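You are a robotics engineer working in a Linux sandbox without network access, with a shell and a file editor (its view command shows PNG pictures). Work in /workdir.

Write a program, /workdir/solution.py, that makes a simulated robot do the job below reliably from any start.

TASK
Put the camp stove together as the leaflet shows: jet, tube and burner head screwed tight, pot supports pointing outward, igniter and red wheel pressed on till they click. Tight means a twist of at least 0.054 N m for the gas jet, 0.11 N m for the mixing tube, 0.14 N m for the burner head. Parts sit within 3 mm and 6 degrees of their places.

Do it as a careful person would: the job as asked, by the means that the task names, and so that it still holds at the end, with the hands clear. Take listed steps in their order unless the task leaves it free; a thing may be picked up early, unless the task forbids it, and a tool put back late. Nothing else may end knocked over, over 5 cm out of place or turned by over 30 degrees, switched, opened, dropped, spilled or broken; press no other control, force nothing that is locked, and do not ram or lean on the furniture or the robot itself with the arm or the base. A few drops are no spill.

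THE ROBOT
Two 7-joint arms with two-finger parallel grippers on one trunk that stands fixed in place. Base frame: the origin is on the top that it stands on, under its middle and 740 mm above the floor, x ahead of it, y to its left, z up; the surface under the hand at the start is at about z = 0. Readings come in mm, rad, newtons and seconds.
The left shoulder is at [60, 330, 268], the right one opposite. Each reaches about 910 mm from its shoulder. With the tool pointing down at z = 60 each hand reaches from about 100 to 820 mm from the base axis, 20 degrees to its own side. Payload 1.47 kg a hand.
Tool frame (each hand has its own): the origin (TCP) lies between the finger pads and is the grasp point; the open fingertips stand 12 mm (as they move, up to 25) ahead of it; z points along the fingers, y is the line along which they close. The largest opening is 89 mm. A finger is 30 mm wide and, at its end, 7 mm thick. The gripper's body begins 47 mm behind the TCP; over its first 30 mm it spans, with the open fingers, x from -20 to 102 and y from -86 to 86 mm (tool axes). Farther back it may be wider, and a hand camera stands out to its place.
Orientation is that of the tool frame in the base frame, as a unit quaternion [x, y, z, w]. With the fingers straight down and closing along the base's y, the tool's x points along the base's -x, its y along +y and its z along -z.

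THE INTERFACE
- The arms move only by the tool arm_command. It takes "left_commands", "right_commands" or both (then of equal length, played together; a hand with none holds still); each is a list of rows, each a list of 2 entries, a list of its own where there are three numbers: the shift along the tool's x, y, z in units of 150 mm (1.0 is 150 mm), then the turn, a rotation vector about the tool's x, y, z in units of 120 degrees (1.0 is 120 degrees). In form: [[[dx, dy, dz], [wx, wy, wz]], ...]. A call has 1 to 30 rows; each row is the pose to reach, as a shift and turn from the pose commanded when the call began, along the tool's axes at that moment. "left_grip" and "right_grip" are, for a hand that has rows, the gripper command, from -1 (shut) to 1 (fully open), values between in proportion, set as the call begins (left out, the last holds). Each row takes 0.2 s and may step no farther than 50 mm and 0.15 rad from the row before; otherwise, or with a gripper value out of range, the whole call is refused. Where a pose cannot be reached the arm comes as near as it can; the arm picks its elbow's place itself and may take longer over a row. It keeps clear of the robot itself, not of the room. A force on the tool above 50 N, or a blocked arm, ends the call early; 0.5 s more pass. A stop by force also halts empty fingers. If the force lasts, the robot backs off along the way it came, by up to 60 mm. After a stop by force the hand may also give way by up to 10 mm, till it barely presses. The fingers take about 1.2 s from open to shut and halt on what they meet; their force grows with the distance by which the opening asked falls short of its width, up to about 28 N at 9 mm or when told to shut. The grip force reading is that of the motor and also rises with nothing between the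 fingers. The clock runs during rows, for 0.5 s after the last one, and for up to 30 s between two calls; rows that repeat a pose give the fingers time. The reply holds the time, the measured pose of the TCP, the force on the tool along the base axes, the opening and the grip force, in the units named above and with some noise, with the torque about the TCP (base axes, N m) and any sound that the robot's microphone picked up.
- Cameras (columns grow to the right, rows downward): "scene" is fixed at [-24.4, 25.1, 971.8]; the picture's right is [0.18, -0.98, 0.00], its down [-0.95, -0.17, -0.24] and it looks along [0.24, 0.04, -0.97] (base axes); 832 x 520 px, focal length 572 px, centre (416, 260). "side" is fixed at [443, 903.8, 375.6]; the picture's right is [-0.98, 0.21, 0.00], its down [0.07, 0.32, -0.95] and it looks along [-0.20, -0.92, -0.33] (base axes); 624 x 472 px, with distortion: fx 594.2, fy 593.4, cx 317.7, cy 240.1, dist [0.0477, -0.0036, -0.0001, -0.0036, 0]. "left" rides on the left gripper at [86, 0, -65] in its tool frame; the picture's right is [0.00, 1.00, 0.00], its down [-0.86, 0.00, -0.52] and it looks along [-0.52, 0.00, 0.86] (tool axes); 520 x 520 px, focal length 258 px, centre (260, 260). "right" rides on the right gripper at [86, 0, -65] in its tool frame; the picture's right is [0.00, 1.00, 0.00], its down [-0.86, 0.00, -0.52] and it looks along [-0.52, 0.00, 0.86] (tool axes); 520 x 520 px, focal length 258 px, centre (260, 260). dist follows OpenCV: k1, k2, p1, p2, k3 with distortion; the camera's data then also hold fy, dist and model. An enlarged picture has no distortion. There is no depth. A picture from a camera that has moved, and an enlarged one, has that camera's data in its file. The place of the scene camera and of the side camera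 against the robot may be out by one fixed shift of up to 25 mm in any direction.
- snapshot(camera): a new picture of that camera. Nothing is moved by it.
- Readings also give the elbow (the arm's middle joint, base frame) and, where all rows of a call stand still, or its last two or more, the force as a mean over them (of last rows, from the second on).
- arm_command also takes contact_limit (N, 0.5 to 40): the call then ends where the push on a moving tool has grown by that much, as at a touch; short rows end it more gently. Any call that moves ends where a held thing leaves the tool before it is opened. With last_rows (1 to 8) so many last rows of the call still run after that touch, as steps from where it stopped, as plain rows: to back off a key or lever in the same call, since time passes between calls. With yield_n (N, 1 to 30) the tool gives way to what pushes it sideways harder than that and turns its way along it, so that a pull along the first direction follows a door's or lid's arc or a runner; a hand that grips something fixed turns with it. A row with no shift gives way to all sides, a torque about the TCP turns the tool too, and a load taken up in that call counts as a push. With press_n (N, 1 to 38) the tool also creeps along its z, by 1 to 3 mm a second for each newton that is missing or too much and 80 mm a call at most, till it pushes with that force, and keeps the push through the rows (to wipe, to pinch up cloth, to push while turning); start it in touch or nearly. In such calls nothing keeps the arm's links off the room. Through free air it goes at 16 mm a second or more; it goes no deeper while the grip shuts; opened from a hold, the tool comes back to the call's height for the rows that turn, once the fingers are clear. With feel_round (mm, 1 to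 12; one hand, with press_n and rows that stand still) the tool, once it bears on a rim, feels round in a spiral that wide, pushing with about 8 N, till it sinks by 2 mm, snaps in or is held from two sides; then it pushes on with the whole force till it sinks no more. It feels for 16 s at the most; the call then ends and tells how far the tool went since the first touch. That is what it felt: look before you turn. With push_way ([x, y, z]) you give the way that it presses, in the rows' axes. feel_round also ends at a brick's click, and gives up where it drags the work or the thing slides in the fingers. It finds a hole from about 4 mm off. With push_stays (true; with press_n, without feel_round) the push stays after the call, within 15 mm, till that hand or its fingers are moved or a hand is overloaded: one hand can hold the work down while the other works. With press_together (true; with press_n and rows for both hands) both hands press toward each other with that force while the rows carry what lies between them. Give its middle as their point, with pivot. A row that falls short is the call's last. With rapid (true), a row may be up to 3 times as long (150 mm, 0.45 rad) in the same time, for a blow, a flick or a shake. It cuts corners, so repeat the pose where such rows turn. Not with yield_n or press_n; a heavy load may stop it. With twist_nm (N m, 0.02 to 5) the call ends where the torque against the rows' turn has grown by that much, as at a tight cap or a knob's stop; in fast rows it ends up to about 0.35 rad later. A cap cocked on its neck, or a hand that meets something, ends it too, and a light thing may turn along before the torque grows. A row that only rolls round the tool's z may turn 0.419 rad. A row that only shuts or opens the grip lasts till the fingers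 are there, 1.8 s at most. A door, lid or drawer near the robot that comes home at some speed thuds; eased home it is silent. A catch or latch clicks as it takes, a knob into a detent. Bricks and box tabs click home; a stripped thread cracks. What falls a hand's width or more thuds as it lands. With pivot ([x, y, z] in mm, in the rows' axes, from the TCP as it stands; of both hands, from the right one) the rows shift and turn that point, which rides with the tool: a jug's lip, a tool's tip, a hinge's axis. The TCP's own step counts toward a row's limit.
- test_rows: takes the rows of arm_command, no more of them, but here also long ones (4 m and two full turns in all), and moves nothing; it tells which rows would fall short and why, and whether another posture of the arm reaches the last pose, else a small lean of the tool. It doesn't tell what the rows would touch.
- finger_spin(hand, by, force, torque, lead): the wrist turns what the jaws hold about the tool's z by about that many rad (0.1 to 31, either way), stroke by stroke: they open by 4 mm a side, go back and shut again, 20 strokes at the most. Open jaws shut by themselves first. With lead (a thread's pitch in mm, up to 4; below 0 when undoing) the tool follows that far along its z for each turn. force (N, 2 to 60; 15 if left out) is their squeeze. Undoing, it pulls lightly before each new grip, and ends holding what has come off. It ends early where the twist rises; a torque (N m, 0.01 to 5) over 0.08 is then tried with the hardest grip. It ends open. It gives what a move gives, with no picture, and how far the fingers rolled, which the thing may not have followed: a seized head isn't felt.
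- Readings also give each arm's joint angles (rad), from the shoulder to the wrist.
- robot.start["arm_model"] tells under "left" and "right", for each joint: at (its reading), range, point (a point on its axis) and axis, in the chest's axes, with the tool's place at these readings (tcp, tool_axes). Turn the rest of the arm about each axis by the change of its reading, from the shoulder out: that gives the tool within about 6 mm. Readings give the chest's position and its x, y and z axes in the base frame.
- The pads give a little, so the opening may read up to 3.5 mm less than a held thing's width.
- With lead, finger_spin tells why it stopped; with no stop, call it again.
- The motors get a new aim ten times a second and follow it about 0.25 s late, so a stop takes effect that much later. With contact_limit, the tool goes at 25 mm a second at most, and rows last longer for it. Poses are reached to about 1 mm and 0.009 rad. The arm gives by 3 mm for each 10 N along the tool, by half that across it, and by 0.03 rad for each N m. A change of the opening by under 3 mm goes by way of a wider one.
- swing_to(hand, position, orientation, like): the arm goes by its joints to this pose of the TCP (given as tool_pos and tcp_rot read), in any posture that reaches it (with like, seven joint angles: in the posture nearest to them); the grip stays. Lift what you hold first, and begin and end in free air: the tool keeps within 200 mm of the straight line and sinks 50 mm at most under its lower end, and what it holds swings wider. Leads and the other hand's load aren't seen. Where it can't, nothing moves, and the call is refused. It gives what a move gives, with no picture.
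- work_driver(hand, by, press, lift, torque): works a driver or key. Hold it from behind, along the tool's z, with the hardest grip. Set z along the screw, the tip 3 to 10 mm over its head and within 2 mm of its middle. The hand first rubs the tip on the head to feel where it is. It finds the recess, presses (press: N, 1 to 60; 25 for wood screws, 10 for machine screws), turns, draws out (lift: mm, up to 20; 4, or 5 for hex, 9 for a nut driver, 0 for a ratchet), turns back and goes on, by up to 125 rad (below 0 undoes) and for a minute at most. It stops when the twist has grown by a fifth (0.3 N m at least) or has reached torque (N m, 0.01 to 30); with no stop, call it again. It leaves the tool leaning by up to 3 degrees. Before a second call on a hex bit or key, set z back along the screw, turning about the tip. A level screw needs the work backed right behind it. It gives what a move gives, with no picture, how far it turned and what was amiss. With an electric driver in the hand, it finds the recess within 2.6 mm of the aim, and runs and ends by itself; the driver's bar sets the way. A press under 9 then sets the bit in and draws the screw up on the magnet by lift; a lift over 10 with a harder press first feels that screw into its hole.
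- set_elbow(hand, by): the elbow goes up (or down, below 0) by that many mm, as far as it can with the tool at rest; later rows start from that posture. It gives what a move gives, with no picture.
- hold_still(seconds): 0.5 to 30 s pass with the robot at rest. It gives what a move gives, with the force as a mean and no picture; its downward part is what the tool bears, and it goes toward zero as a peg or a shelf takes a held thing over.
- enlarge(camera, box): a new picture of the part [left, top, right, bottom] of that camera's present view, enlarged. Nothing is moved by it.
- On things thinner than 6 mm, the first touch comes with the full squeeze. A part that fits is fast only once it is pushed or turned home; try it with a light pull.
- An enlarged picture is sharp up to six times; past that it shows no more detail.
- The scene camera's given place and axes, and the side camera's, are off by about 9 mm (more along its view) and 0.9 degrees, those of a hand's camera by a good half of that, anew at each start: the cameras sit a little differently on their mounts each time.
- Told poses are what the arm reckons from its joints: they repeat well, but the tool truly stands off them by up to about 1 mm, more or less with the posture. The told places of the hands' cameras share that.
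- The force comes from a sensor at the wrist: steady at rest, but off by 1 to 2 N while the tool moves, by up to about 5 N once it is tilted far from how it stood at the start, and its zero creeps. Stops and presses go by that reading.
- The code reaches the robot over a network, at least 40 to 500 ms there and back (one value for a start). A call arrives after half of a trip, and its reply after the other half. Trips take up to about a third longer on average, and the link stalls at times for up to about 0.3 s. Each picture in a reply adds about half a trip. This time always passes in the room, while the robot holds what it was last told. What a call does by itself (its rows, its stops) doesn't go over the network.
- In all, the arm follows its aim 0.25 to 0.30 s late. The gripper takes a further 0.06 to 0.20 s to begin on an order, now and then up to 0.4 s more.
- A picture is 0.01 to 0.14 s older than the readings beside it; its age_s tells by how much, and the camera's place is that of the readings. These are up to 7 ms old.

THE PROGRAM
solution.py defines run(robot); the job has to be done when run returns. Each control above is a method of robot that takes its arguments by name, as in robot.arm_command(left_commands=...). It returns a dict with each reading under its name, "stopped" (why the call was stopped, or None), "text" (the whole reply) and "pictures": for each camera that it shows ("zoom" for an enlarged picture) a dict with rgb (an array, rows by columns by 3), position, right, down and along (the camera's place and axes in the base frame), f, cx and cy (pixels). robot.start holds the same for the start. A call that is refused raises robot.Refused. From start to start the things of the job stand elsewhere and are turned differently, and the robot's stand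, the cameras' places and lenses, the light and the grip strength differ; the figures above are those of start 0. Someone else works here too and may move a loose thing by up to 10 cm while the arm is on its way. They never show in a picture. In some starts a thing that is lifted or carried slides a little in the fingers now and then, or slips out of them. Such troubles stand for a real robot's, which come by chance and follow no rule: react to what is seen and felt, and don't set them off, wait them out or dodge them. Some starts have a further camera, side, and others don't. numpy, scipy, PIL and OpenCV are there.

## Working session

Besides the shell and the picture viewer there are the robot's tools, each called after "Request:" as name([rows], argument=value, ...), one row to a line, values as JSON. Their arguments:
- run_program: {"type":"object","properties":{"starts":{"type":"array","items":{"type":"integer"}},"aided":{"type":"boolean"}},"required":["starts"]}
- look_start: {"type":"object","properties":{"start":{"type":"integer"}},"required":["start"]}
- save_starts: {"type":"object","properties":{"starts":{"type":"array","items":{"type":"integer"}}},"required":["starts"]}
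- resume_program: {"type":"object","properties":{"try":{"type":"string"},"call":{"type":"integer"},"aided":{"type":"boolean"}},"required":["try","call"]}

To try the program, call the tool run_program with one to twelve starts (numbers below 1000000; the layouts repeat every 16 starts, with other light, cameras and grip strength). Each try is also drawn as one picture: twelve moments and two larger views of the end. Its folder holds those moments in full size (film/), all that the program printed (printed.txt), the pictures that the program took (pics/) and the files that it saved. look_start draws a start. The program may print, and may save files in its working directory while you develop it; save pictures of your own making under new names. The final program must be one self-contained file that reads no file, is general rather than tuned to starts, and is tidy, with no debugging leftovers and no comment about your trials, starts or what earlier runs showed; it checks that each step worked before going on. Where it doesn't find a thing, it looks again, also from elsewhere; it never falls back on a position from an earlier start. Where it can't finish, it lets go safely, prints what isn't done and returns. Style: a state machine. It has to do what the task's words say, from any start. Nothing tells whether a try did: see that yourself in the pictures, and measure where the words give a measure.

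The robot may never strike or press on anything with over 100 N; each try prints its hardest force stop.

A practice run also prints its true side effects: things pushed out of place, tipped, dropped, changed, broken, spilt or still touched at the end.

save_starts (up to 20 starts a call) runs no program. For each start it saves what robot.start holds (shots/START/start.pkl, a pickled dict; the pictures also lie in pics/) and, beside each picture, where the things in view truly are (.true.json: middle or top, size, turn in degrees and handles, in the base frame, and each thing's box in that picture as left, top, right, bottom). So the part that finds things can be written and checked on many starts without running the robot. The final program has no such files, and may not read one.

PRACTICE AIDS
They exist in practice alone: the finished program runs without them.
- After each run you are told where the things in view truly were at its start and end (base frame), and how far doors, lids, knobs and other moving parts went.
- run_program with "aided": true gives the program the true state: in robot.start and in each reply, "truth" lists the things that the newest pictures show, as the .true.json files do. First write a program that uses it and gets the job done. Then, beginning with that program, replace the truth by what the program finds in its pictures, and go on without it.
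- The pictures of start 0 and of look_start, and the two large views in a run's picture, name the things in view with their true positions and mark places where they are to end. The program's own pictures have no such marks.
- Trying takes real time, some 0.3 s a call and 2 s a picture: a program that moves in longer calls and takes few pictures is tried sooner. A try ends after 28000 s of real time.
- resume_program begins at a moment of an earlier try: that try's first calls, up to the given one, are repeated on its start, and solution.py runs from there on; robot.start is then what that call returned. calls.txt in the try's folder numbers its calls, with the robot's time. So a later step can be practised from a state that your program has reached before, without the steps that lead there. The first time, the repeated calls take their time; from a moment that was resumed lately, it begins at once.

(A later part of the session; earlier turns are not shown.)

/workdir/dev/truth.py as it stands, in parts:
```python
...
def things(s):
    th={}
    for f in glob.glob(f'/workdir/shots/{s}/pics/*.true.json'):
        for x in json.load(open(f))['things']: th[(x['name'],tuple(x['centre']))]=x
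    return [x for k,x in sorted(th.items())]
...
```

```bash
cd /workdir; cat dev/shapes.py dev/x0.py dev/x1.py dev/lib.py dev/truth.py dev/mont.py
```

```text
def hexagon(r, z):
    return [(r * math.cos(k * math.pi / 3), r * math.sin(k * math.pi / 3), z) for k in range(6)]


def plate(polygon, lines=()):
    return Block([(x, -1.5, z) for x, z in polygon], [(x, 1.5, z) for x, z in polygon], lines=lines)


def support_solids():
    teeth = [(36 - 2.65 * k, 92 - 1.4 * (k % 2)) for k in range(21)]
    rim = [(-7, 0), (7, 0), (7, 66), (36, 82), *teeth, (-17, 82), (-7, 72.5)]
    lines = [((a[0], y, a[1]), (b[0], y, b[1])) for y in (-1.5, 1.5) for a, b in ring_of(rim)]
    lines += [((x, -1.5, z), (x, 1.5, z)) for x, z in rim]
    return [plate([(-7, 0), (7, 0), (7, 80), (-7, 80)], lines),
            plate([(7, 66), (36, 82), (36, 90.6), (-17, 90.6), (-17, 82), (-7, 72.5)])]


SOCKETS = [Pose.flat(0, 0, 0, math.pi / 4 + k * math.pi / 2) @ Pose((55, 0, 12)) for k in range(4)]
BASE_SOLIDS = [
    Lathe([(0, 2.5), (74.87, 2.5), (74.87, 8.8), (71.95, 12), (0, 12)]),
    Lathe([(20, 12), (20, 14), (10.95, 14), (10.95, 25), (9.95, 26), (3.5, 26), (3.5, 33.3), (2.95, 34), (0, 34)],
          smooth=(0, 5, 6)),
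    Lathe([(8.95, 12), (8.95, 15), (4, 15), (4, 28), (3, 29), (0, 29)], at=(-46, 0)),
    Lathe([(4, 21), (4, 32), (3, 33), (0, 33)], at=(92, 0)),
    box(70.4, 105.4, -11.7, 11.7, 2.6, 21),
    *(box(-11.5, 11.5, -6.1, 6.1, 0, 20, socket) for socket in SOCKETS),
    *(box(-1, 1, -1, 1, 0, 1, socket, ring_of(rectangle(-9, 9, -3.5, 3.5, 20))) for socket in SOCKETS),
]
SLOTS = [Pose((-9.5, 48 * (k - 1.5), 10)) for k in range(4)]
REST_SOLIDS = [box(-36.8, 36.8, -94.3, 94.3, 0, 9.8), *(box(-12, 12, -6.8, 6.8, 0, 17.7, slot) for slot in SLOTS)]
SOLIDS = {
    "gas jet": [Block(hexagon(8, 0), hexagon(8, 12)), Block(hexagon(5, 12), hexagon(3, 16))],
    "mixing tube": [Lathe([(0, 0), (14.5, 0), (14.5, 44), (13.5, 45), (10, 45), (10, 56), (9, 57), (6.85, 57), (6.85, 1)], smooth=(8,))],
    "air collar": [Lathe([(15.25, 0), (19.5, 0), (19.5, 16), (18.9, 16.6), (16.2, 16.6), (15.25, 15.6), (15.25, 0)], smooth=(2, 6))],
    "wind guard": [Lathe([(10.5, 0), (14, 0), (27.9, 4.4), (28.9, 13.4), (27.3, 13.4), (26, 5.6), (10.5, 2.4), (10.5, 0)], smooth=(1, 7))],
    "burner head": [Lathe([(0, 0), (13.9, 0), (13.9, 14), (20, 14), (20, 26), (15, 28.6), (8, 30.4), (0, 31)], smooth=(5, 6))],
    "igniter": [Lathe([(0, 0), (9, 0), (9, 36), (7, 39), (3, 39), (3, 60), (0.7, 60), (0.7, 67), (0, 67)], smooth=(2, 6))],
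    "valve wheel": [Lathe([(0, 0), (14.85, 0), (14.85, 15.1), (13.05, 17.5), (0, 17.5)])],
    "pot support": support_solids(),
}
import pickle
np.set_printoptions(precision=2,suppress=True,linewidth=200)
SH={'left':np.array([60,330.,0]),'right':np.array([60,-330.,0])}
def downward(p,yaw):
    x=heading(yaw); return Pose(p,np.c_[x,np.cross(-UP,x),-UP])
def tip(w): return math.sqrt(55**2-(w/2-9)**2)-29.9
class X:
    def __init__(s,robot):
        s.r=robot; s.last=robot.start; s.log=[]
        s.aim={h:s.pose(h) for h in SH}
    def pose(s,h): return Pose(s.last[h+'_tool_pos'],Rotation.from_quat(s.last[h+'_tcp_rot']).as_matrix())
    def say(s,h,tag=''):
        L=s.last; d=(s.aim[h].inverse()@s.pose(h)).vector()
        extra=[l for l in L['text'].split('\n') if not l.startswith(('left','right','clock','chest'))]
        print(tag,h[0],'t',L['clock'],s.pose(h).p,'yaw %.0f'%math.degrees(s.pose(h).yaw),'err',s.pose(h).p-s.aim[h].p,np.degrees(d[3:]),'F',L[h+'_contact_force'],'T',L[h+'_wrist_torque'],'w',L[h+'_gripper_width'],L[h+'_gripper_force'],'q',L[h+'_joint angles'] if 'q' in tag else '',extra)
    def rows(s,h,path,tag='',grip=None,resync=False,**kw):
        while path:
            now,path=path[:30],path[30:]
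            rows=[]
            for P in now:
                v=(s.aim[h].inverse()@P).vector(); rows.append([(v[:3]/150).tolist(),(v[3:]/math.radians(120)).tolist()])
            if grip is not None: kw[h+'_grip']=grip
            s.last=s.r.arm_command(**{h+'_commands':rows},**kw); s.aim[h]=now[-1]
            if tag is None and 'reach' in s.last['text']: s.say(h,'SHORT q')
            if s.last['stopped'] or 'out of reach' in s.last['text']: break
        if tag is not None: s.say(h,tag)
        if s.last['stopped'] or resync or 'out of reach' in s.last['text']: s.aim[h]=s.pose(h)
    def line(s,h,G,step=30,tag='',**kw):
        A=s.aim[h]; v=(A.inverse()@G).vector(); n=max(1,math.ceil(max(np.linalg.norm(v[:3])/step,np.linalg.norm(v[3:])/.13)))
        s.rows(h,[A@Pose.step(v*k/n) for k in range(1,n+1)],tag,**kw)
    def polar(s,h,P):
        d=P.p-SH[h]; az=bearing(d); return np.array([math.hypot(d[0],d[1]),az,P.p[2],wrap(P.yaw-az)])
    def go(s,h,p,yaw,tag='q',**kw):
        a=s.polar(h,s.aim[h]); b=s.polar(h,downward(p,yaw)); d=b-a
        n=max(1,math.ceil(max(np.linalg.norm([d[0],d[1]*max(a[0],b[0]),d[2]])/38,abs(d[1]+d[3])/.13)))
        path=[]
        for k in range(1,n+1):
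            r,az,z,rho=a+d*k/n; path.append(downward(SH[h]+heading(az)*r+UP*z,az+rho))
        s.rows(h,path,tag,**kw)
    def gor(s,h,p,rho,**kw):
        s.go(h,p,bearing(np.array(p)-SH[h])+math.radians(rho),**kw)
    def grip(s,h,w,tag='grip'):
        s.rows(h,[s.aim[h]],tag,grip=float(np.clip(w/88.9*2-1,-1,1)))
    def look(s,h,P,size,label=None):
        T=s.pose(h); a=math.atan2(.5177,.8556)
        C=T@Pose((86,0,-65),np.array([[0,-math.cos(a),-math.sin(a)],[1,0,0],[0,-math.sin(a),math.cos(a)]]))
        l=C.inverse()(P); u=260+257.7*l[:2]/l[2]; hw=int(np.clip(257.7*size/2/l[2],44,260)); u=np.clip(u,hw,520-hw).astype(int).tolist()
        r=s.r.enlarge(camera=h,box=[u[0]-hw,u[1]-hw,u[0]+hw,u[1]+hw])
        s.log.append(dict(h=h,label=label,pic=r['pictures']['zoom'],read={k:v for k,v in s.last.items() if k not in('pictures',)},keys=list(r),truth=r.get('truth')))
        return r
    def save(s): pickle.dump(s.log,open('log.pkl','wb'))
def truth(robot):
    T={}
    for t in robot.start['truth']:
        L=T.setdefault(t['name'],[])
        if t['centre'] not in [x['centre'] for x in L]: L.append(t)
    return T
def stove(T):
    t=T['stove base'][0]; a=math.radians(t['yaw']-90); c=np.array(t['centre'])-15.3*heading(a); return Pose.flat(c[0],c[1],0,a)
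a_=math.atan2(.5177,.8556); M0=Pose((86,0,-65),np.array([[0,-math.cos(a_),-math.sin(a_)],[1,0,0],[0,-math.sin(a_),math.cos(a_)]]))
MOUNT={'left':Pose((0,0,10.63))@M0@Pose.step(np.r_[-0.03,1.76,-2.56,np.radians([-0.38,0.35,-0.25])]),'right':Pose((0,0,2.13))@M0@Pose.step(np.r_[-2.96,2.06,-0.04,np.radians([0.29,-0.45,0.25])])}
GR={'gas jet':(13.9,3),'mixing tube':(29,20),'air collar':(39,5),'wind guard':(57.5,2.5),'burner head':(40,14.5),'igniter':(18,19),'valve wheel':(29.7,3),'pot support':(3,73)}
SEAT={'gas jet':((0,0,26),34),'mixing tube':((0,0,14),42),'air collar':((0,0,14),71),'wind guard':((0,0,59),71),'burner head':((0,0,61),71),'igniter':((-46,0,15),29),'valve wheel':((92,0,21),33)}
FLIP=np.diag([1.,-1,-1])
def fingers(w):
    t=tip(w); return [box(-15.5,15.5,w/2,w/2+13,t-70,t+.5),box(-15.5,15.5,-w/2-13,-w/2,t-70,t+.5)]
def draw(name,v,items):
    im=np.clip(v.rgb[...,::-1]*1.2,0,255).astype(np.uint8)
    for solids,pose,bl in items:
        for u in v.project(pose(outline(solids,pose,v,bl,3)[0])): im[int(round(u[1])),int(round(u[0]))]=(0,255,0)
    cv2.imwrite(name+'.jpg',im)
class Y(X):
    n=0
    def view(s,h,P,size):
        p=s.look(h,P,size)['pictures']['zoom']; return View(p['rgb'],s.pose(h)@MOUNT[h],p['f'],p['cx'],p['cy'])
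    def still(s,h,n=2,tag=None): s.rows(h,[s.aim[h]]*n,tag=tag)
    def hand(s,h): return [(fingers(s.last[h+'_gripper_width']),s.pose(h))]
    def dr(s,v,items): s.n+=1; draw('d%02d'%s.n,v,items)
    def settle(s,h,G,tol=.5,n=4):
        for k in range(2):
            e=G.p-s.pose(h).p
            if np.linalg.norm(e[:2])<tol: break
            s.rows(h,[s.aim[h].moved(e*[1,1,0])]*2,tag=None)
        print('settle',k,s.pose(h).p-G.p)
    def pick(s,h,n,c,rho,yaw0=0):
        w,tz=GR[n]; top=max(q.profile[:,1].max() if hasattr(q,'profile') else q.corners[:,2].max() for q in SOLIDS[n])
        s.fly(h,s.P(h,[c[0],c[1],top+45],rho),grip=(w+16)/88.9*2-1); s.still(h)
        v=s.view(h,np.array([c[0],c[1],top/2]),max(w,top)*1.3+14)
        poses=[Pose.flat(c[0],c[1],0,math.radians(a)) for a in (range(0,60,6) if n=='gas jet' else [0])]
        P,q=locate(SOLIDS[n],poses,v,6,(5,5,0,0,0,.3*(n=='gas jet')),s.hand(h)); print(n,'found',P.p,math.degrees(P.yaw),q); s.dr(v,[(SOLIDS[n],P,s.hand(h))])
        yaw=s.aim[h].yaw
        if n=='gas jet': yaw+=wrap((P.yaw+math.pi/6-yaw)*6)/6
        G=downward(P.p+UP*(tz+tip(w)),yaw)
        s.line(h,G.moved(UP*(top+2)),tag=None); s.line(h,G,step=10,contact_limit=8,tag='down'); s.settle(h,G)
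        s.grip(h,0); s.still(h,2,'held')
        H=s.pose(h).inverse()@Pose.flat(P.p[0],P.p[1],0,yaw); H=Pose((H.p[0],0,H.p[2]),FLIP)@Pose.flat(0,0,0,math.pi/6*(n=='gas jet'))
        s.line(h,s.aim[h].moved(UP*30),tag='lift')
        return H
    def inhand(s,h,n,H):
        top=max(q.profile[:,1].max() if hasattr(q,'profile') else q.corners[:,2].max() for q in SOLIDS[n])
        T=s.pose(h); v=s.view(h,(T@H)((0,0,top/2)),max(GR[n][0],top)*1.2+14)
        P,q=locate(SOLIDS[n],[T@H],v,4,(5,.6,5,.01,.1,.03*(n in('gas jet','pot support'))),s.hand(h),plane=(T.R[:,0],T.R[:,2])); s.dr(v,[(SOLIDS[n],P,s.hand(h))])
        d=((T@H).inverse()@P).vector(); print(n,'inhand d',d[:3],np.degrees(d[3:]),'q',q,'H',(T.inverse()@P).p)
        return T.inverse()@P
    def base(s,h,S,done,held=()):
        v=s.view(h,S((10,0,15)),200); bl=s.hand(h)+[(SOLIDS[n],S@Pose(SEAT[n][0])) for n in done]+list(held)
        P,q=locate(BASE_SOLIDS,[S],v,5,(5,5,1.5,.004,.004,.2),bl); s.dr(v,[(BASE_SOLIDS,P,bl)])
        print('base',P.p,np.degrees(P.vector()[3:]),q); return P
    def bring(s,h,n,H,S,done,rho=None,yaw=None):
        seat,entry=SEAT[n]; c=S(seat); z=max(s.aim[h].p[2],H.p[2]+max([50]+[100 for d in done if d!='gas jet']))
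        if yaw is None: yaw=bearing(c-SH[h])+math.radians(rho)
        s.fly(h,downward([c[0],c[1],entry+10+H.p[2]],yaw)); s.still(h,2)
        H=s.inhand(h,n,H); S=s.base(h,S,done,[(SOLIDS[n],s.pose(h)@H)])
        G=downward([0,0,0],yaw); G=G.moved(S(seat)-(G@H).p)
        s.line(h,G.moved(UP*(entry+3-seat[2])),tag=None); s.settle(h,G)
        s.off=s.aim[h].p-s.pose(h).p
        return H,S,G
    def depth(s,h,G): print('   above seat',s.pose(h).p-G.p)
    def call(s,h,name,**kw):
        s.last=getattr(s.r,name)(**kw); s.say(h,name); s.aim[h]=s.pose(h)
    def calibrate(s,h,S):
        from scipy.optimize import least_squares
        MOUNT[h]=M0; obs=[]; sg=1 if h=='left' else -1
        for k,(z,rho) in enumerate(((130,-110),(130,0),(130,110))):
            G=s.P(h,S((0,0,z)),sg*rho)
            if k==0: s.fly(h,G)
            else: s.roll(h,-sg*math.radians(110),5,tag=None)
            s.still(h)
            v=s.view(h,S((10,0,15)),220)
            P,q=locate(BASE_SOLIDS,[S.moved(unit(S.p-v.camera.p)*d) for d in range(-24,25,4)],v,14,(20,20,10,.02,.02,.2),s.hand(h)); print('cal',P.p,q)
            obs.append((s.pose(h),v.camera.inverse()@P))
        def res(x):
            B=Pose.flat(x[6],x[7],0,x[8]).inverse()
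            return np.concatenate([(B@T@M0@Pose.step(x[:6])@o).vector()*[1,1,1,100,100,100] for T,o in obs]+[x[:6]*[.03,.03,.03,20,20,20]])
        r=least_squares(res,np.r_[np.zeros(6),S.p[:2],S.yaw]); print(h,'mount',r.x[:3],np.degrees(r.x[3:6]),r.x[6:8],'rms',r.fun[:-6].reshape(-1,6).std(0))
        MOUNT[h]=M0@Pose.step(r.x[:6]); print('MOUNT',h,MOUNT[h].vector().round(5).tolist())
        return Pose.flat(r.x[6],r.x[7],0,r.x[8])

    def spy(s,h,n,P):
        v=s.view(h,P((0,0,8)),max(GR[n][0],30)*1.2+14)
        tr=[(t['centre'],t['yaw']) for t in s.log[-1]['truth'] if t['name'] in(n,'stove base')]
        poses=[P.moved(UP*dz)@Pose.flat(0,0,0,math.radians(a)) for dz in(-4,-2,0,2) for a in (range(0,60,6) if n=='gas jet' else [0])]
        Q,q=locate(SOLIDS[n],poses,v,1.5,(.3,.3,3,0.002,0.002,.3*(n=='gas jet')),s.hand(h)); s.dr(v,[(SOLIDS[n],Q,s.hand(h))])
        print('   spy',n,Q.p,'yaw %.1f'%math.degrees(Q.yaw),'q %.2f'%q,tr); return Q
    def tz(s,h,n=3):
        out=[]
        for k in range(n):
            s.still(h,1); out.append(s.last[h+'_wrist_torque'][2])
        return out
    def tr(s,h,names):
        r=s.r.enlarge(camera=h,box=[0,0,520,520]); return [(t['centre'],t['yaw']) for t in r['truth'] if t['name'] in names]
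    def roll(s,h,a,n=1,**kw):
        s.rows(h,[s.aim[h]@Pose.step([0,0,0,0,0,a*(k+1)/n]) for k in range(n)],**kw)

    def show(s,h,tag,names=()):
        L=s.last; print(tag,'t',L['clock'],s.pose(h).p,'yaw %.1f'%(math.degrees(s.pose(h).yaw)),'w',L[h+'_gripper_width'],L[h+'_wrist_torque'],L[h+'_contact_force'],s.tr(h,names) if names else '',[l[:110] for l in L['text'].split('\n') if not l.startswith(('left','right','clock','chest'))])
    def park(s,h):
        s.line(h,Pose([*s.aim[h].p[:2],max(200,s.aim[h].p[2])],s.aim[h].R),tag=None)
        sg=1 if h=='left' else -1
        s.gor(h,[260,sg*500,280],sg*90,tag=None)
    def screw(s,h,n,S,done,target,test=()):
        names=(n,'stove base'); w,tz=GR[n]
        for k in range(9):
            room=s.polar(h,s.aim[h])[3]+math.radians(140); a=min(room,4.5)
            s.roll(h,a,math.ceil(a/.15),tag=None,press_n=3,twist_nm=.04,resync=True); s.show(h,'run %d'%k,names)
            stopped=s.last['stopped']
            s.grip(h,w+10,tag=None)
            s.gor(h,s.aim[h].p,130,tag=None)
            if stopped: break
            s.grip(h,0,tag=None); s.show(h,'   regrip')
        s.grip(h,0,tag=None); s.show(h,'   regrip')
        for tw in (target,target,*test):
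            s.roll(h,.9,30,tag=None,press_n=12,twist_nm=max(.02,tw-s.last[h+'_wrist_torque'][2]),resync=True); s.show(h,'tighten %.2f'%tw,names)
        s.grip(h,w+10,tag=None); s.line(h,s.aim[h].moved(UP*40),tag=None)
    def like(s,h,P):
        d=P.p-SH[h]; az=bearing(d); out=heading(az); pitch=math.atan2(P.R[:,2]@out,P.R[2,2])%math.tau
        wx=d@out-247*math.sin(pitch)+76*math.cos(pitch); wz=d[2]-268-247*math.cos(pitch)-76*math.sin(pitch)
        c=(wx*wx+wz*wz-297.7**2-351.2**2)/(2*297.7*351.2); bend=math.acos(np.clip(c,-1,1))
        a=math.atan2(wx,wz)-math.atan2(351.2*math.sin(bend),297.7+351.2*math.cos(bend))
        j2=a-.1773; j4=bend+.3998; sg=-1 if h=='left' else 1
        return [sg*az,j2,0,j4,0,pitch-j2-j4,-sg*wrap(P.yaw-az)]
    def swing(s,h,P):
        q=s.like(h,P)
        s.last=s.r.swing_to(hand=h,position=P.p.tolist(),orientation=Rotation.from_matrix(P.R).as_quat().tolist(),like=q); s.aim[h]=P
        print('like',np.array(q)); s.say(h,'swing q'); s.aim[h]=s.pose(h)
    def test(s,h,path):
        rows=[]
        for P in path:
            v=(s.aim[h].inverse()@P).vector(); rows.append([(v[:3]/150).tolist(),(v[3:]/math.radians(120)).tolist()])
        return s.r.test_rows(**{h+'_commands':rows})['text']

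    def P(s,h,p,rho): return downward(p,bearing(np.array(p)-SH[h])+math.radians(rho))
    def sw(s,h,G):
        s.last=s.r.swing_to(hand=h,position=G.p.tolist(),orientation=Rotation.from_matrix(G.R).as_quat().tolist(),like=s.like(h,G)); s.aim[h]=G
    def fly(s,h,G,z=200,**kw):
        if s.aim[h].p[2]<z-1: s.line(h,Pose([*s.aim[h].p[:2],z],s.aim[h].R),step=45,tag=None)
        s.sw(h,Pose([*G.p[:2],max(z,G.p[2])],G.R))
        if G.p[2]<z or kw: s.line(h,G,step=45,tag=None,**kw)
    def park(s,h):
        sg=1 if h=='left' else -1
        az=bearing(np.array(s.r.start[h+'_tool_pos'])-SH[h])+sg*math.radians(25)
        s.fly(h,s.P(h,SH[h]+heading(az)*240+UP*480,-sg*90))
    def screw(s,h,n,target,test=()):
        names=(n,'stove base'); w,tz=GR[n]; z0=s.aim[h].p[2]
        for k in range(3):
            s.roll(h,math.radians(300),13,tag=None,press_n=3,twist_nm=.09,resync=True); s.show(h,'run %d'%k,names)
            s.grip(h,w+8,tag=None); s.aim[h]=s.pose(h)
            s.line(h,Pose([*s.aim[h].p[:2],z0-1.25*(k+1)],s.aim[h].R),tag=None)
            s.roll(h,-math.radians(300),13,tag=None)
            s.grip(h,0,tag=None)
        s.roll(h,math.radians(130),12,tag=None,press_n=3,twist_nm=.09,resync=True); s.show(h,'run',names)
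        for tw in (.06,.09,.12,.15,target,target,*test):
            t0=s.last[h+'_wrist_torque'][2]
            s.roll(h,.9 if tw<.1 else .45,15,tag=None,press_n=14,twist_nm=max(.02,tw-t0),resync=True); s.show(h,'tighten %.2f from %.2f'%(tw,t0),names)
        s.grip(h,w+10,tag=None); s.line(h,s.aim[h].moved(UP*40),tag=None)
import sys,json,pickle,glob,os
src=''.join(open('/workdir/dev/'+f).read()+'\n' for f in ('geo.py','vis.py','shapes.py','x0.py','x1.py'))
exec(src)
def load(f,mount=None):
    f=f.replace('.png','')
    j=json.load(open(f+'.json')); rgb=cv2.imread(f+'.png')[...,::-1].copy()
    R=Rotation.from_matrix(np.c_[j['right'],j['down'],j['along']]).as_matrix()
    return View(rgb,Pose(j['position'],R),j['f'],j['cx'],j['cy'])
import json,glob,numpy as np
def things(s):
    th={}
    for f in glob.glob(f'/workdir/shots/{s}/pics/*.true.json'):
        for x in json.load(open(f))['things']: th[(x['name'],tuple(x['centre']))]=x
    return [x for k,x in sorted(th.items())]
if __name__=='__main__':
  for s in range(16):
    o=[]
    for x in things(s):
        c=np.array(x['centre'][:2]); l=np.linalg.norm(c-[60,330]); r=np.linalg.norm(c-[60,-330])
        if x['name'] in('leaflet','peg block','slotted rest'): continue
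        okl=225<l<700; okr=225<r<700
        if x['name']=='stove base' or not(okl or okr) or np.linalg.norm(c)<200: o.append(f"{x['name']} {c.astype(int).tolist()} L{l:.0f} R{r:.0f}")
    print(s,' | '.join(o))
import sys,cv2,numpy as np
# mont.py out cols [rot] files...
out=sys.argv[1]; cols=int(sys.argv[2]); fs=sys.argv[3:]
rot=False; sc=1
while fs[0] in('rot',) or fs[0].startswith('s='):
    if fs[0]=='rot': rot=True
    else: sc=float(fs[0][2:])
    fs=fs[1:]
ims=[]
for f in fs:
    im=cv2.imread(f)
    if rot: im=im[::-1,::-1].copy()
    if sc!=1: im=cv2.resize(im,None,fx=sc,fy=sc,interpolation=cv2.INTER_AREA if sc<1 else cv2.INTER_CUBIC)
    cv2.putText(im,f.split('/')[-1][:-4],(3,14),0,0.5,(0,255,255),1)
    ims.append(im)
H=max(i.shape[0] for i in ims); W=max(i.shape[1] for i in ims)
rows=(len(ims)+cols-1)//cols
m=np.zeros((H*rows,W*cols,3),np.uint8)
for k,i in enumerate(ims): m[k//cols*H:k//cols*H+i.shape[0],k%cols*W:k%cols*W+i.shape[1]]=i
cv2.imwrite(out,m)
```

```bash
cd /workdir; ls runs | tail -30; ls runs/016_start1 runs/016_start1/pics; cat runs/016_start1/pics/*scene*.json | head -40; cat solution.py | tail -80; python -c "
import sys; sys.path.insert(0,'dev')
from truth import things
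for x in things(0): print(x)
"
```

```text
002_start0
003_start0
004_start0
005_start0
006_start0
007_start0
008_start12
009_start12
010_start12
011_start12
012_start12
013_start12
014_start12
015_start12
016_start1
016_start11
016_start13
016_start14
016_start15
016_start2
016_start3
016_start4
016_start5
016_start6
016_start7
016_start9
runs/016_start1:
calls.txt
film
film.png
pics
printed.txt
solution.py

runs/016_start1/pics:
000_left.json
000_left.png
000_right.json
000_right.png
000_scene.json
000_scene.png
000_side.json
000_side.png
003_scene.json
003_scene.png
004_zoom.json
004_zoom.png
005_zoom.json
005_zoom.png
006_zoom.json
006_zoom.png
007_zoom.json
007_zoom.png
012_left.json
012_left.png
013_zoom.json
013_zoom.png
017_left.json
017_left.png
018_zoom.json
018_zoom.png
024_right.json
024_right.png
025_zoom.json
025_zoom.png
030_right.json
030_right.png
031_zoom.json
031_zoom.png
{"position": [-10.9, -173.4, 962.3], "right": [0.4371, -0.8994, 0.0], "down": [-0.8432, -0.4098, -0.348], "along": [0.313, 0.1521, -0.9375], "f": 714.3, "cx": 416.0, "cy": 260.0, "age_s": 0.026}{"position": [-10.9, -173.4, 962.3], "right": [0.4371, -0.8994, 0.0], "down": [-0.8432, -0.4098, -0.348], "along": [0.313, 0.1521, -0.9375], "f": 714.3, "cx": 416.0, "cy": 260.0, "age_s": 0.044}    cams={0:-24.4,1:-10.9,2:64.4,3:-27.7,4:-99.3,5:7.5,6:158,7:-62.4,8:-130.3,9:-56.9,10:4,11:25.4,12:95.3,13:349.5,14:134.5,15:-40.7}
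    st=min(cams,key=lambda k:abs(cams[k]-robot.start['pictures']['scene']['position'][0])); print('start',st)
    x.park('left'); x.park('right'); x.say('left','q'); x.say('right','q')
    r=robot.snapshot(camera='scene'); T=truth(robot)
    for t in r['truth']:
        if t['centre'] not in [u['centre'] for u in T.setdefault(t['name'],[])]: T[t['name']].append(t)
    for j in range(2):
        for i in range(2): robot.enlarge(camera='scene',box=[416*i,260*j,416*(i+1),260*(j+1)])
    S=stove(T)
    def put(n,h,rho,rho2,done,S,**kw):
        print('=====',n)
        H=x.pick(h,n,T[n][0]['centre'],rho)
        H,S,G=x.bring(h,n,H,S,done,rho=rho2,**kw)
        x.line(h,G.moved(x.off*[1,1,0]-UP*2),step=2,contact_limit=4,tag=None); x.show(h,'touch',(n,'stove base')); x.depth(h,G)
        return H,S,G
    def leave(n,h): x.grip(h,GR[n][0]+8,tag=None); x.line(h,x.aim[h].moved(UP*50),tag=None); x.still(h); x.show(h,'left',(n,'stove base')); x.view(h,x.pose(h)((0,0,70)),130)
    if st in (1,5,9):
        for h,sg in (('left',1),('right',-1)):
            for az,rho in ((-45,0),(5,0)):
                x.fly(h,x.P(h,SH[h]+heading(sg*math.radians(az))*370+UP*330,rho),grip=1); x.still(h,1); robot.snapshot(camera=h); robot.enlarge(camera=h,box=[110,0,410,300])
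            x.park(h)
    if st==6:
        h='left'
        for rho in (0,160,90):
          for r in (220,190,160,135,115,100):
            res=''
            for lean in ((0,12,24,36) if rho!=90 else (0,)):
                if (lean==0 and r<190) or (lean==12 and r<135): res+='-'; continue
                c=SH[h]+heading(math.radians(-45))*r
                G=x.P(h,c,rho)@Pose.step([0,0,0,0,(-1 if rho==0 else 1)*math.radians(lean),0])@Pose((0,0,-28))
                try: x.sw(h,G@Pose((0,0,-50)))
                except robot.Refused: res+='s'; continue
                q=np.array(x.last[h+'_joint angles'])-x.like(h,G@Pose((0,0,-50)))
                t=x.test(h,[G]); res+=('o' if 'every row' in t else 'x')+('*' if abs(q).max()>.4 else '')
                if res[-1]=='o': break
                print('      ',lean,x.last[h+'_joint angles'],t[34:130])
            print(rho,r,res)
            if 'o' not in res: break
    if st==2:
        h='right'; S=x.calibrate(h,S)
        for n,rho in (('igniter',0),('valve wheel',0)):
            yaw=S.yaw if abs(wrap(S.yaw-bearing(S.p-SH[h])))<2 else S.yaw+math.pi
            H,S,G=put(n,h,rho,0,[],S,yaw=yaw)
            for f in (4,7,10,14,18,24,30):
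                x.rows(h,[x.aim[h]]*4,tag=None,press_n=f,resync=True); x.show(h,'press %d'%f,(n,)); x.depth(h,G)
                if 'click' in x.last['text']: print({k:v for k,v in x.last.items() if not k.startswith(('left','right','chest','text'))}); break
            x.inhand(h,n,H)
            x.line(h,x.aim[h].moved(UP*3),step=.5,contact_limit=3,tag=None); x.show(h,'pull',(n,'stove base'))
            leave(n,h)
    if st==15:
        h='right'; S=x.calibrate(h,S); n='pot support'; t=T['slotted rest'][0]; R=Pose.flat(t['centre'][0],t['centre'][1],0,math.radians(t['yaw']))
        SUP=SOLIDS[n]; grip=Pose((5,0,73+tip(3)),FLIP); full=[0,1,2,3]; placed=[]
        for k in (0,2):
            P=R@SLOTS[k]@Pose.step([0,0,0,0,math.radians(1.9),0])
            gs=[grip,grip@Pose.step([0,0,0,0,0,math.pi])]; g=min(gs,key=lambda g:abs(x.polar(h,P@g)[3]))
            x.fly(h,(P@g).moved(UP*40),grip=24/88.9*2-1); x.still(h)
            others=[(SUP,R@SLOTS[j]) for j in full if j!=k]
            v=x.view(h,R((0,0,20)),230); R,q=locate(REST_SOLIDS,[R],v,5,(5,5,0,0,0,.1),x.hand(h)+others+[(SUP,P)]); print('rest',R.p,math.degrees(R.yaw),q); x.dr(v,[(REST_SOLIDS,R,x.hand(h))])
            P0=R@SLOTS[k]; P=P0@Pose.step([0,0,0,0,math.radians(1.9),0])
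            v=x.view(h,P((8,0,60)),100); P,q=locate(SUP,[P],v,4,(1,1,.5,.03,.03,.05),x.hand(h)+[(REST_SOLIDS,R)]); d=(P0.inverse()@P).vector(); print('support',d[:3],np.degrees(d[3:]),q); x.dr(v,[(SUP,P,x.hand(h))])
            G=P@g; x.line(h,G,step=10,contact_limit=8,tag=None); x.settle(h,G); x.grip(h,0,tag=None); x.show(h,'held')
            H=x.pose(h).inverse()@P; x.line(h,x.aim[h].moved(UP*30),step=6,tag=None); x.still(h); x.show(h,'lifted'); full.remove(k)
            H=x.inhand(h,n,H)
            j=min([j for j in range(4) if j not in placed],key=lambda j:abs(x.polar(h,S@SOCKETS[j]@H.inverse())[3]))
            x.fly(h,(S@SOCKETS[j]@H.inverse()).moved(UP*30),z=250); x.still(h)
            H=x.inhand(h,n,H); S=x.base(h,S,[],[(SUP,x.pose(h)@H)]+[(SUP,S@SOCKETS[i]) for i in placed])
            G=S@SOCKETS[j]@H.inverse(); x.line(h,G.moved(UP*23),tag=None); x.settle(h,G); off=(x.aim[h].p-x.pose(h).p)*[1,1,0]
            x.line(h,G.moved(off-UP*2),step=2,contact_limit=4,tag=None); x.show(h,'touch',(n,'stove base')); x.depth(h,G)
            x.rows(h,[x.aim[h]]*4,tag=None,press_n=8,resync=True); x.show(h,'press',(n,)); x.depth(h,G)
            x.inhand(h,n,H); leave(n,h); placed.append(j)
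            P=S@SOCKETS[j]; v=x.view(h,P((8,0,60)),100); Q,q=locate(SUP,[P],v,3,(1,1,2,.03,.03,.05),x.hand(h)+[(BASE_SOLIDS,S)]); d=(P.inverse()@Q).vector(); print('seated',d[:3],np.degrees(d[3:]),q); x.dr(v,[(SUP,Q,x.hand(h))])
    if st==7:
        h='left'; S=x.calibrate(h,S); done=[]
        for n,rho,target in (('mixing tube',0,.19),('air collar',-100,0),('wind guard',0,0),('burner head',0,.24)):
            H,S,G=put(n,h,rho,150 if target else 30,done,S)
            if target: x.screw(h,n,target,(.3,.4,.55,.7) if n=='burner head' else ())
            leave(n,h); done.append(n)
    if st==14:
        h='left'; S=x.calibrate(h,S); n='mixing tube'
        H,S,G=put(n,h,0,150,[],S); x.screw(h,n,.19,(.25,.3,.4,.55,.7)); leave(n,h)
{'name': 'air collar', 'centre': [398.0, 201.0, 9.0], 'size': [39.0, 39.0, 17.0], 'yaw': 167.0, 'tilt': 0, 'foot_top_z': [0.0, 17.0], 'box': [278, 134, 314, 173]}
{'name': 'burner head', 'centre': [429.0, 125.0, 16.0], 'size': [40.0, 40.0, 31.0], 'yaw': 153.0, 'tilt': 0, 'foot_top_z': [0.0, 31.0], 'box': [210, 165, 246, 203]}
{'name': 'gas jet', 'centre': [187.0, 388.0, 8.0], 'size': [16.0, 14.0, 16.0], 'yaw': 4.0, 'tilt': 0, 'foot_top_z': [0.0, 16.0]}
{'name': 'igniter', 'centre': [118.0, -155.0, 31.0], 'size': [18.0, 18.0, 61.0], 'yaw': -125.0, 'tilt': 0, 'foot_top_z': [0.0, 61.0]}
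{'name': 'leaflet', 'centre': [603.0, 104.0, 133.0], 'size': [420.0, 193.0, 265.0], 'yaw': -85.0, 'tilt': 0, 'foot_top_z': [0.0, 265.0], 'box': [0, 226, 429, 520]}
{'name': 'mixing tube', 'centre': [250.0, 377.0, 29.0], 'size': [29.0, 29.0, 57.0], 'yaw': 30.0, 'tilt': 0, 'foot_top_z': [0.0, 57.0]}
{'name': 'peg block', 'centre': [340.0, -38.0, 11.0], 'size': [45.0, 45.0, 21.0], 'yaw': -90.0, 'tilt': 0, 'foot_top_z': [0.0, 21.0], 'box': [30, 63, 95, 117]}
{'name': 'pot support', 'centre': [191.0, -145.0, 56.0], 'size': [53.0, 3.0, 92.0], 'yaw': -85.0, 'tilt': 2, 'foot_top_z': [9.0, 103.0]}
{'name': 'pot support', 'centre': [238.0, -141.0, 56.0], 'size': [53.0, 3.0, 92.0], 'yaw': -85.0, 'tilt': 2, 'foot_top_z': [9.0, 103.0]}
{'name': 'pot support', 'centre': [286.0, -137.0, 56.0], 'size': [53.0, 3.0, 92.0], 'yaw': -85.0, 'tilt': 2, 'foot_top_z': [9.0, 103.0]}
{'name': 'pot support', 'centre': [334.0, -133.0, 56.0], 'size': [53.0, 3.0, 92.0], 'yaw': -85.0, 'tilt': 2, 'foot_top_z': [9.0, 103.0]}
{'name': 'slotted rest', 'centre': [262.0, -138.0, 14.0], 'size': [75.0, 190.0, 28.0], 'yaw': -85.0, 'tilt': 0, 'foot_top_z': [0.0, 28.0], 'box': [0, 68, 18, 108]}
{'name': 'stove base', 'centre': [238.0, 104.0, 17.0], 'size': [150.0, 181.0, 34.0], 'yaw': 110.0, 'tilt': 0, 'foot_top_z': [0.0, 34.0], 'box': [124, 0, 255, 76]}
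{'name': 'valve wheel', 'centre': [253.0, 267.0, 9.0], 'size': [30.0, 30.0, 18.0], 'yaw': -25.0, 'tilt': 0, 'foot_top_z': [0.0, 18.0]}
{'name': 'wind guard', 'centre': [486.0, 376.0, 7.0], 'size': [58.0, 58.0, 13.0], 'yaw': 162.0, 'tilt': 0, 'foot_top_z': [0.0, 13.0], 'box': [400, 205, 449, 248]}
```

View /workdir/start0/pics/000_scene.png

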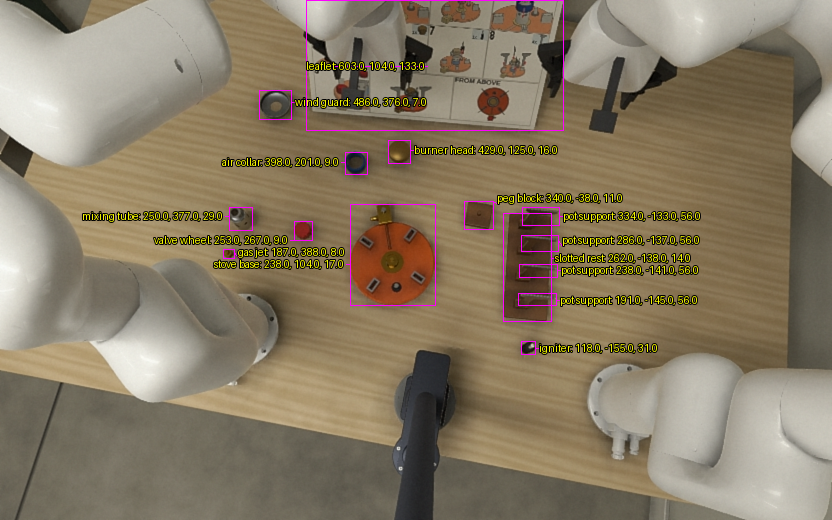

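```bash
cd /workdir; for s in 1 2 3 4 5 6 7 9 11 13 14 15; do cp runs/016_start$s/pics/003_scene.png /tmp/s$s.png; done; python dev/mont.py /tmp/m.png 3 s=0.62 /tmp/s{1,2,3,4,5,6,7,9,11,13,14,15}.png; ls runs/016_start2/pics | head -30; ls runs/016_start3/pics
```

```text
000_left.json
000_left.png
000_right.json
000_right.png
000_scene.json
000_scene.png
000_side.json
000_side.png
003_scene.json
003_scene.png
004_zoom.json
004_zoom.png
005_zoom.json
005_zoom.png
006_zoom.json
006_zoom.png
007_zoom.json
007_zoom.png
012_zoom.json
012_zoom.png
015_zoom.json
015_zoom.png
019_zoom.json
019_zoom.png
025_zoom.json
025_zoom.png
037_zoom.json
037_zoom.png
038_zoom.json
038_zoom.png
000_left.json
000_left.png
000_right.json
000_right.png
000_scene.json
000_scene.png
000_side.json
000_side.png
003_scene.json
003_scene.png
004_zoom.json
004_zoom.png
005_zoom.json
005_zoom.png
006_zoom.json
006_zoom.png
007_zoom.json
007_zoom.pngcp: cannot stat 'runs/016_start6/pics/003_scene.png': No such file or directory
cp: cannot stat 'runs/016_start7/pics/003_scene.png': No such file or directory
cp: cannot stat 'runs/016_start13/pics/003_scene.png': No such file or directory
[ WARN:0@0.095] global loadsave.cpp:275 findDecoder imread_('/tmp/s7.png'): can't open/read file: check file path/integrity
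Traceback (most recent call last):
  File "/workdir/dev/mont.py", line 13, in <module>
    if sc!=1: im=cv2.resize(im,None,fx=sc,fy=sc,interpolation=cv2.INTER_AREA if sc<1 else cv2.INTER_CUBIC)
                 ~~~~~~~~~~^^^^^^^^^^^^^^^^^^^^^^^^^^^^^^^^^^^^^^^^^^^^^^^^^^^^^^^^^^^^^^^^^^^^^^^^^^^^^^^
cv2.error: OpenCV(4.12.0) /io/opencv/modules/imgproc/src/resize.cpp:4208: error: (-215:Assertion failed) !ssize.empty() in function 'resize'
```

View /tmp/m.png

```text
The path /tmp/m.png does not exist. Please provide a valid path.
```

```bash
cd /workdir; for s in 1 2 3 4 5 6 7 9 11 13 14 15; do f=$(ls runs/016_start$s/pics/*_scene.png | tail -1); cp $f /tmp/s$s.png; done; python dev/mont.py /tmp/m.png 3 s=0.62 /tmp/s{1,2,3,4,5,6,7,9,11,13,14,15}.png
```

```text
(no output)
```

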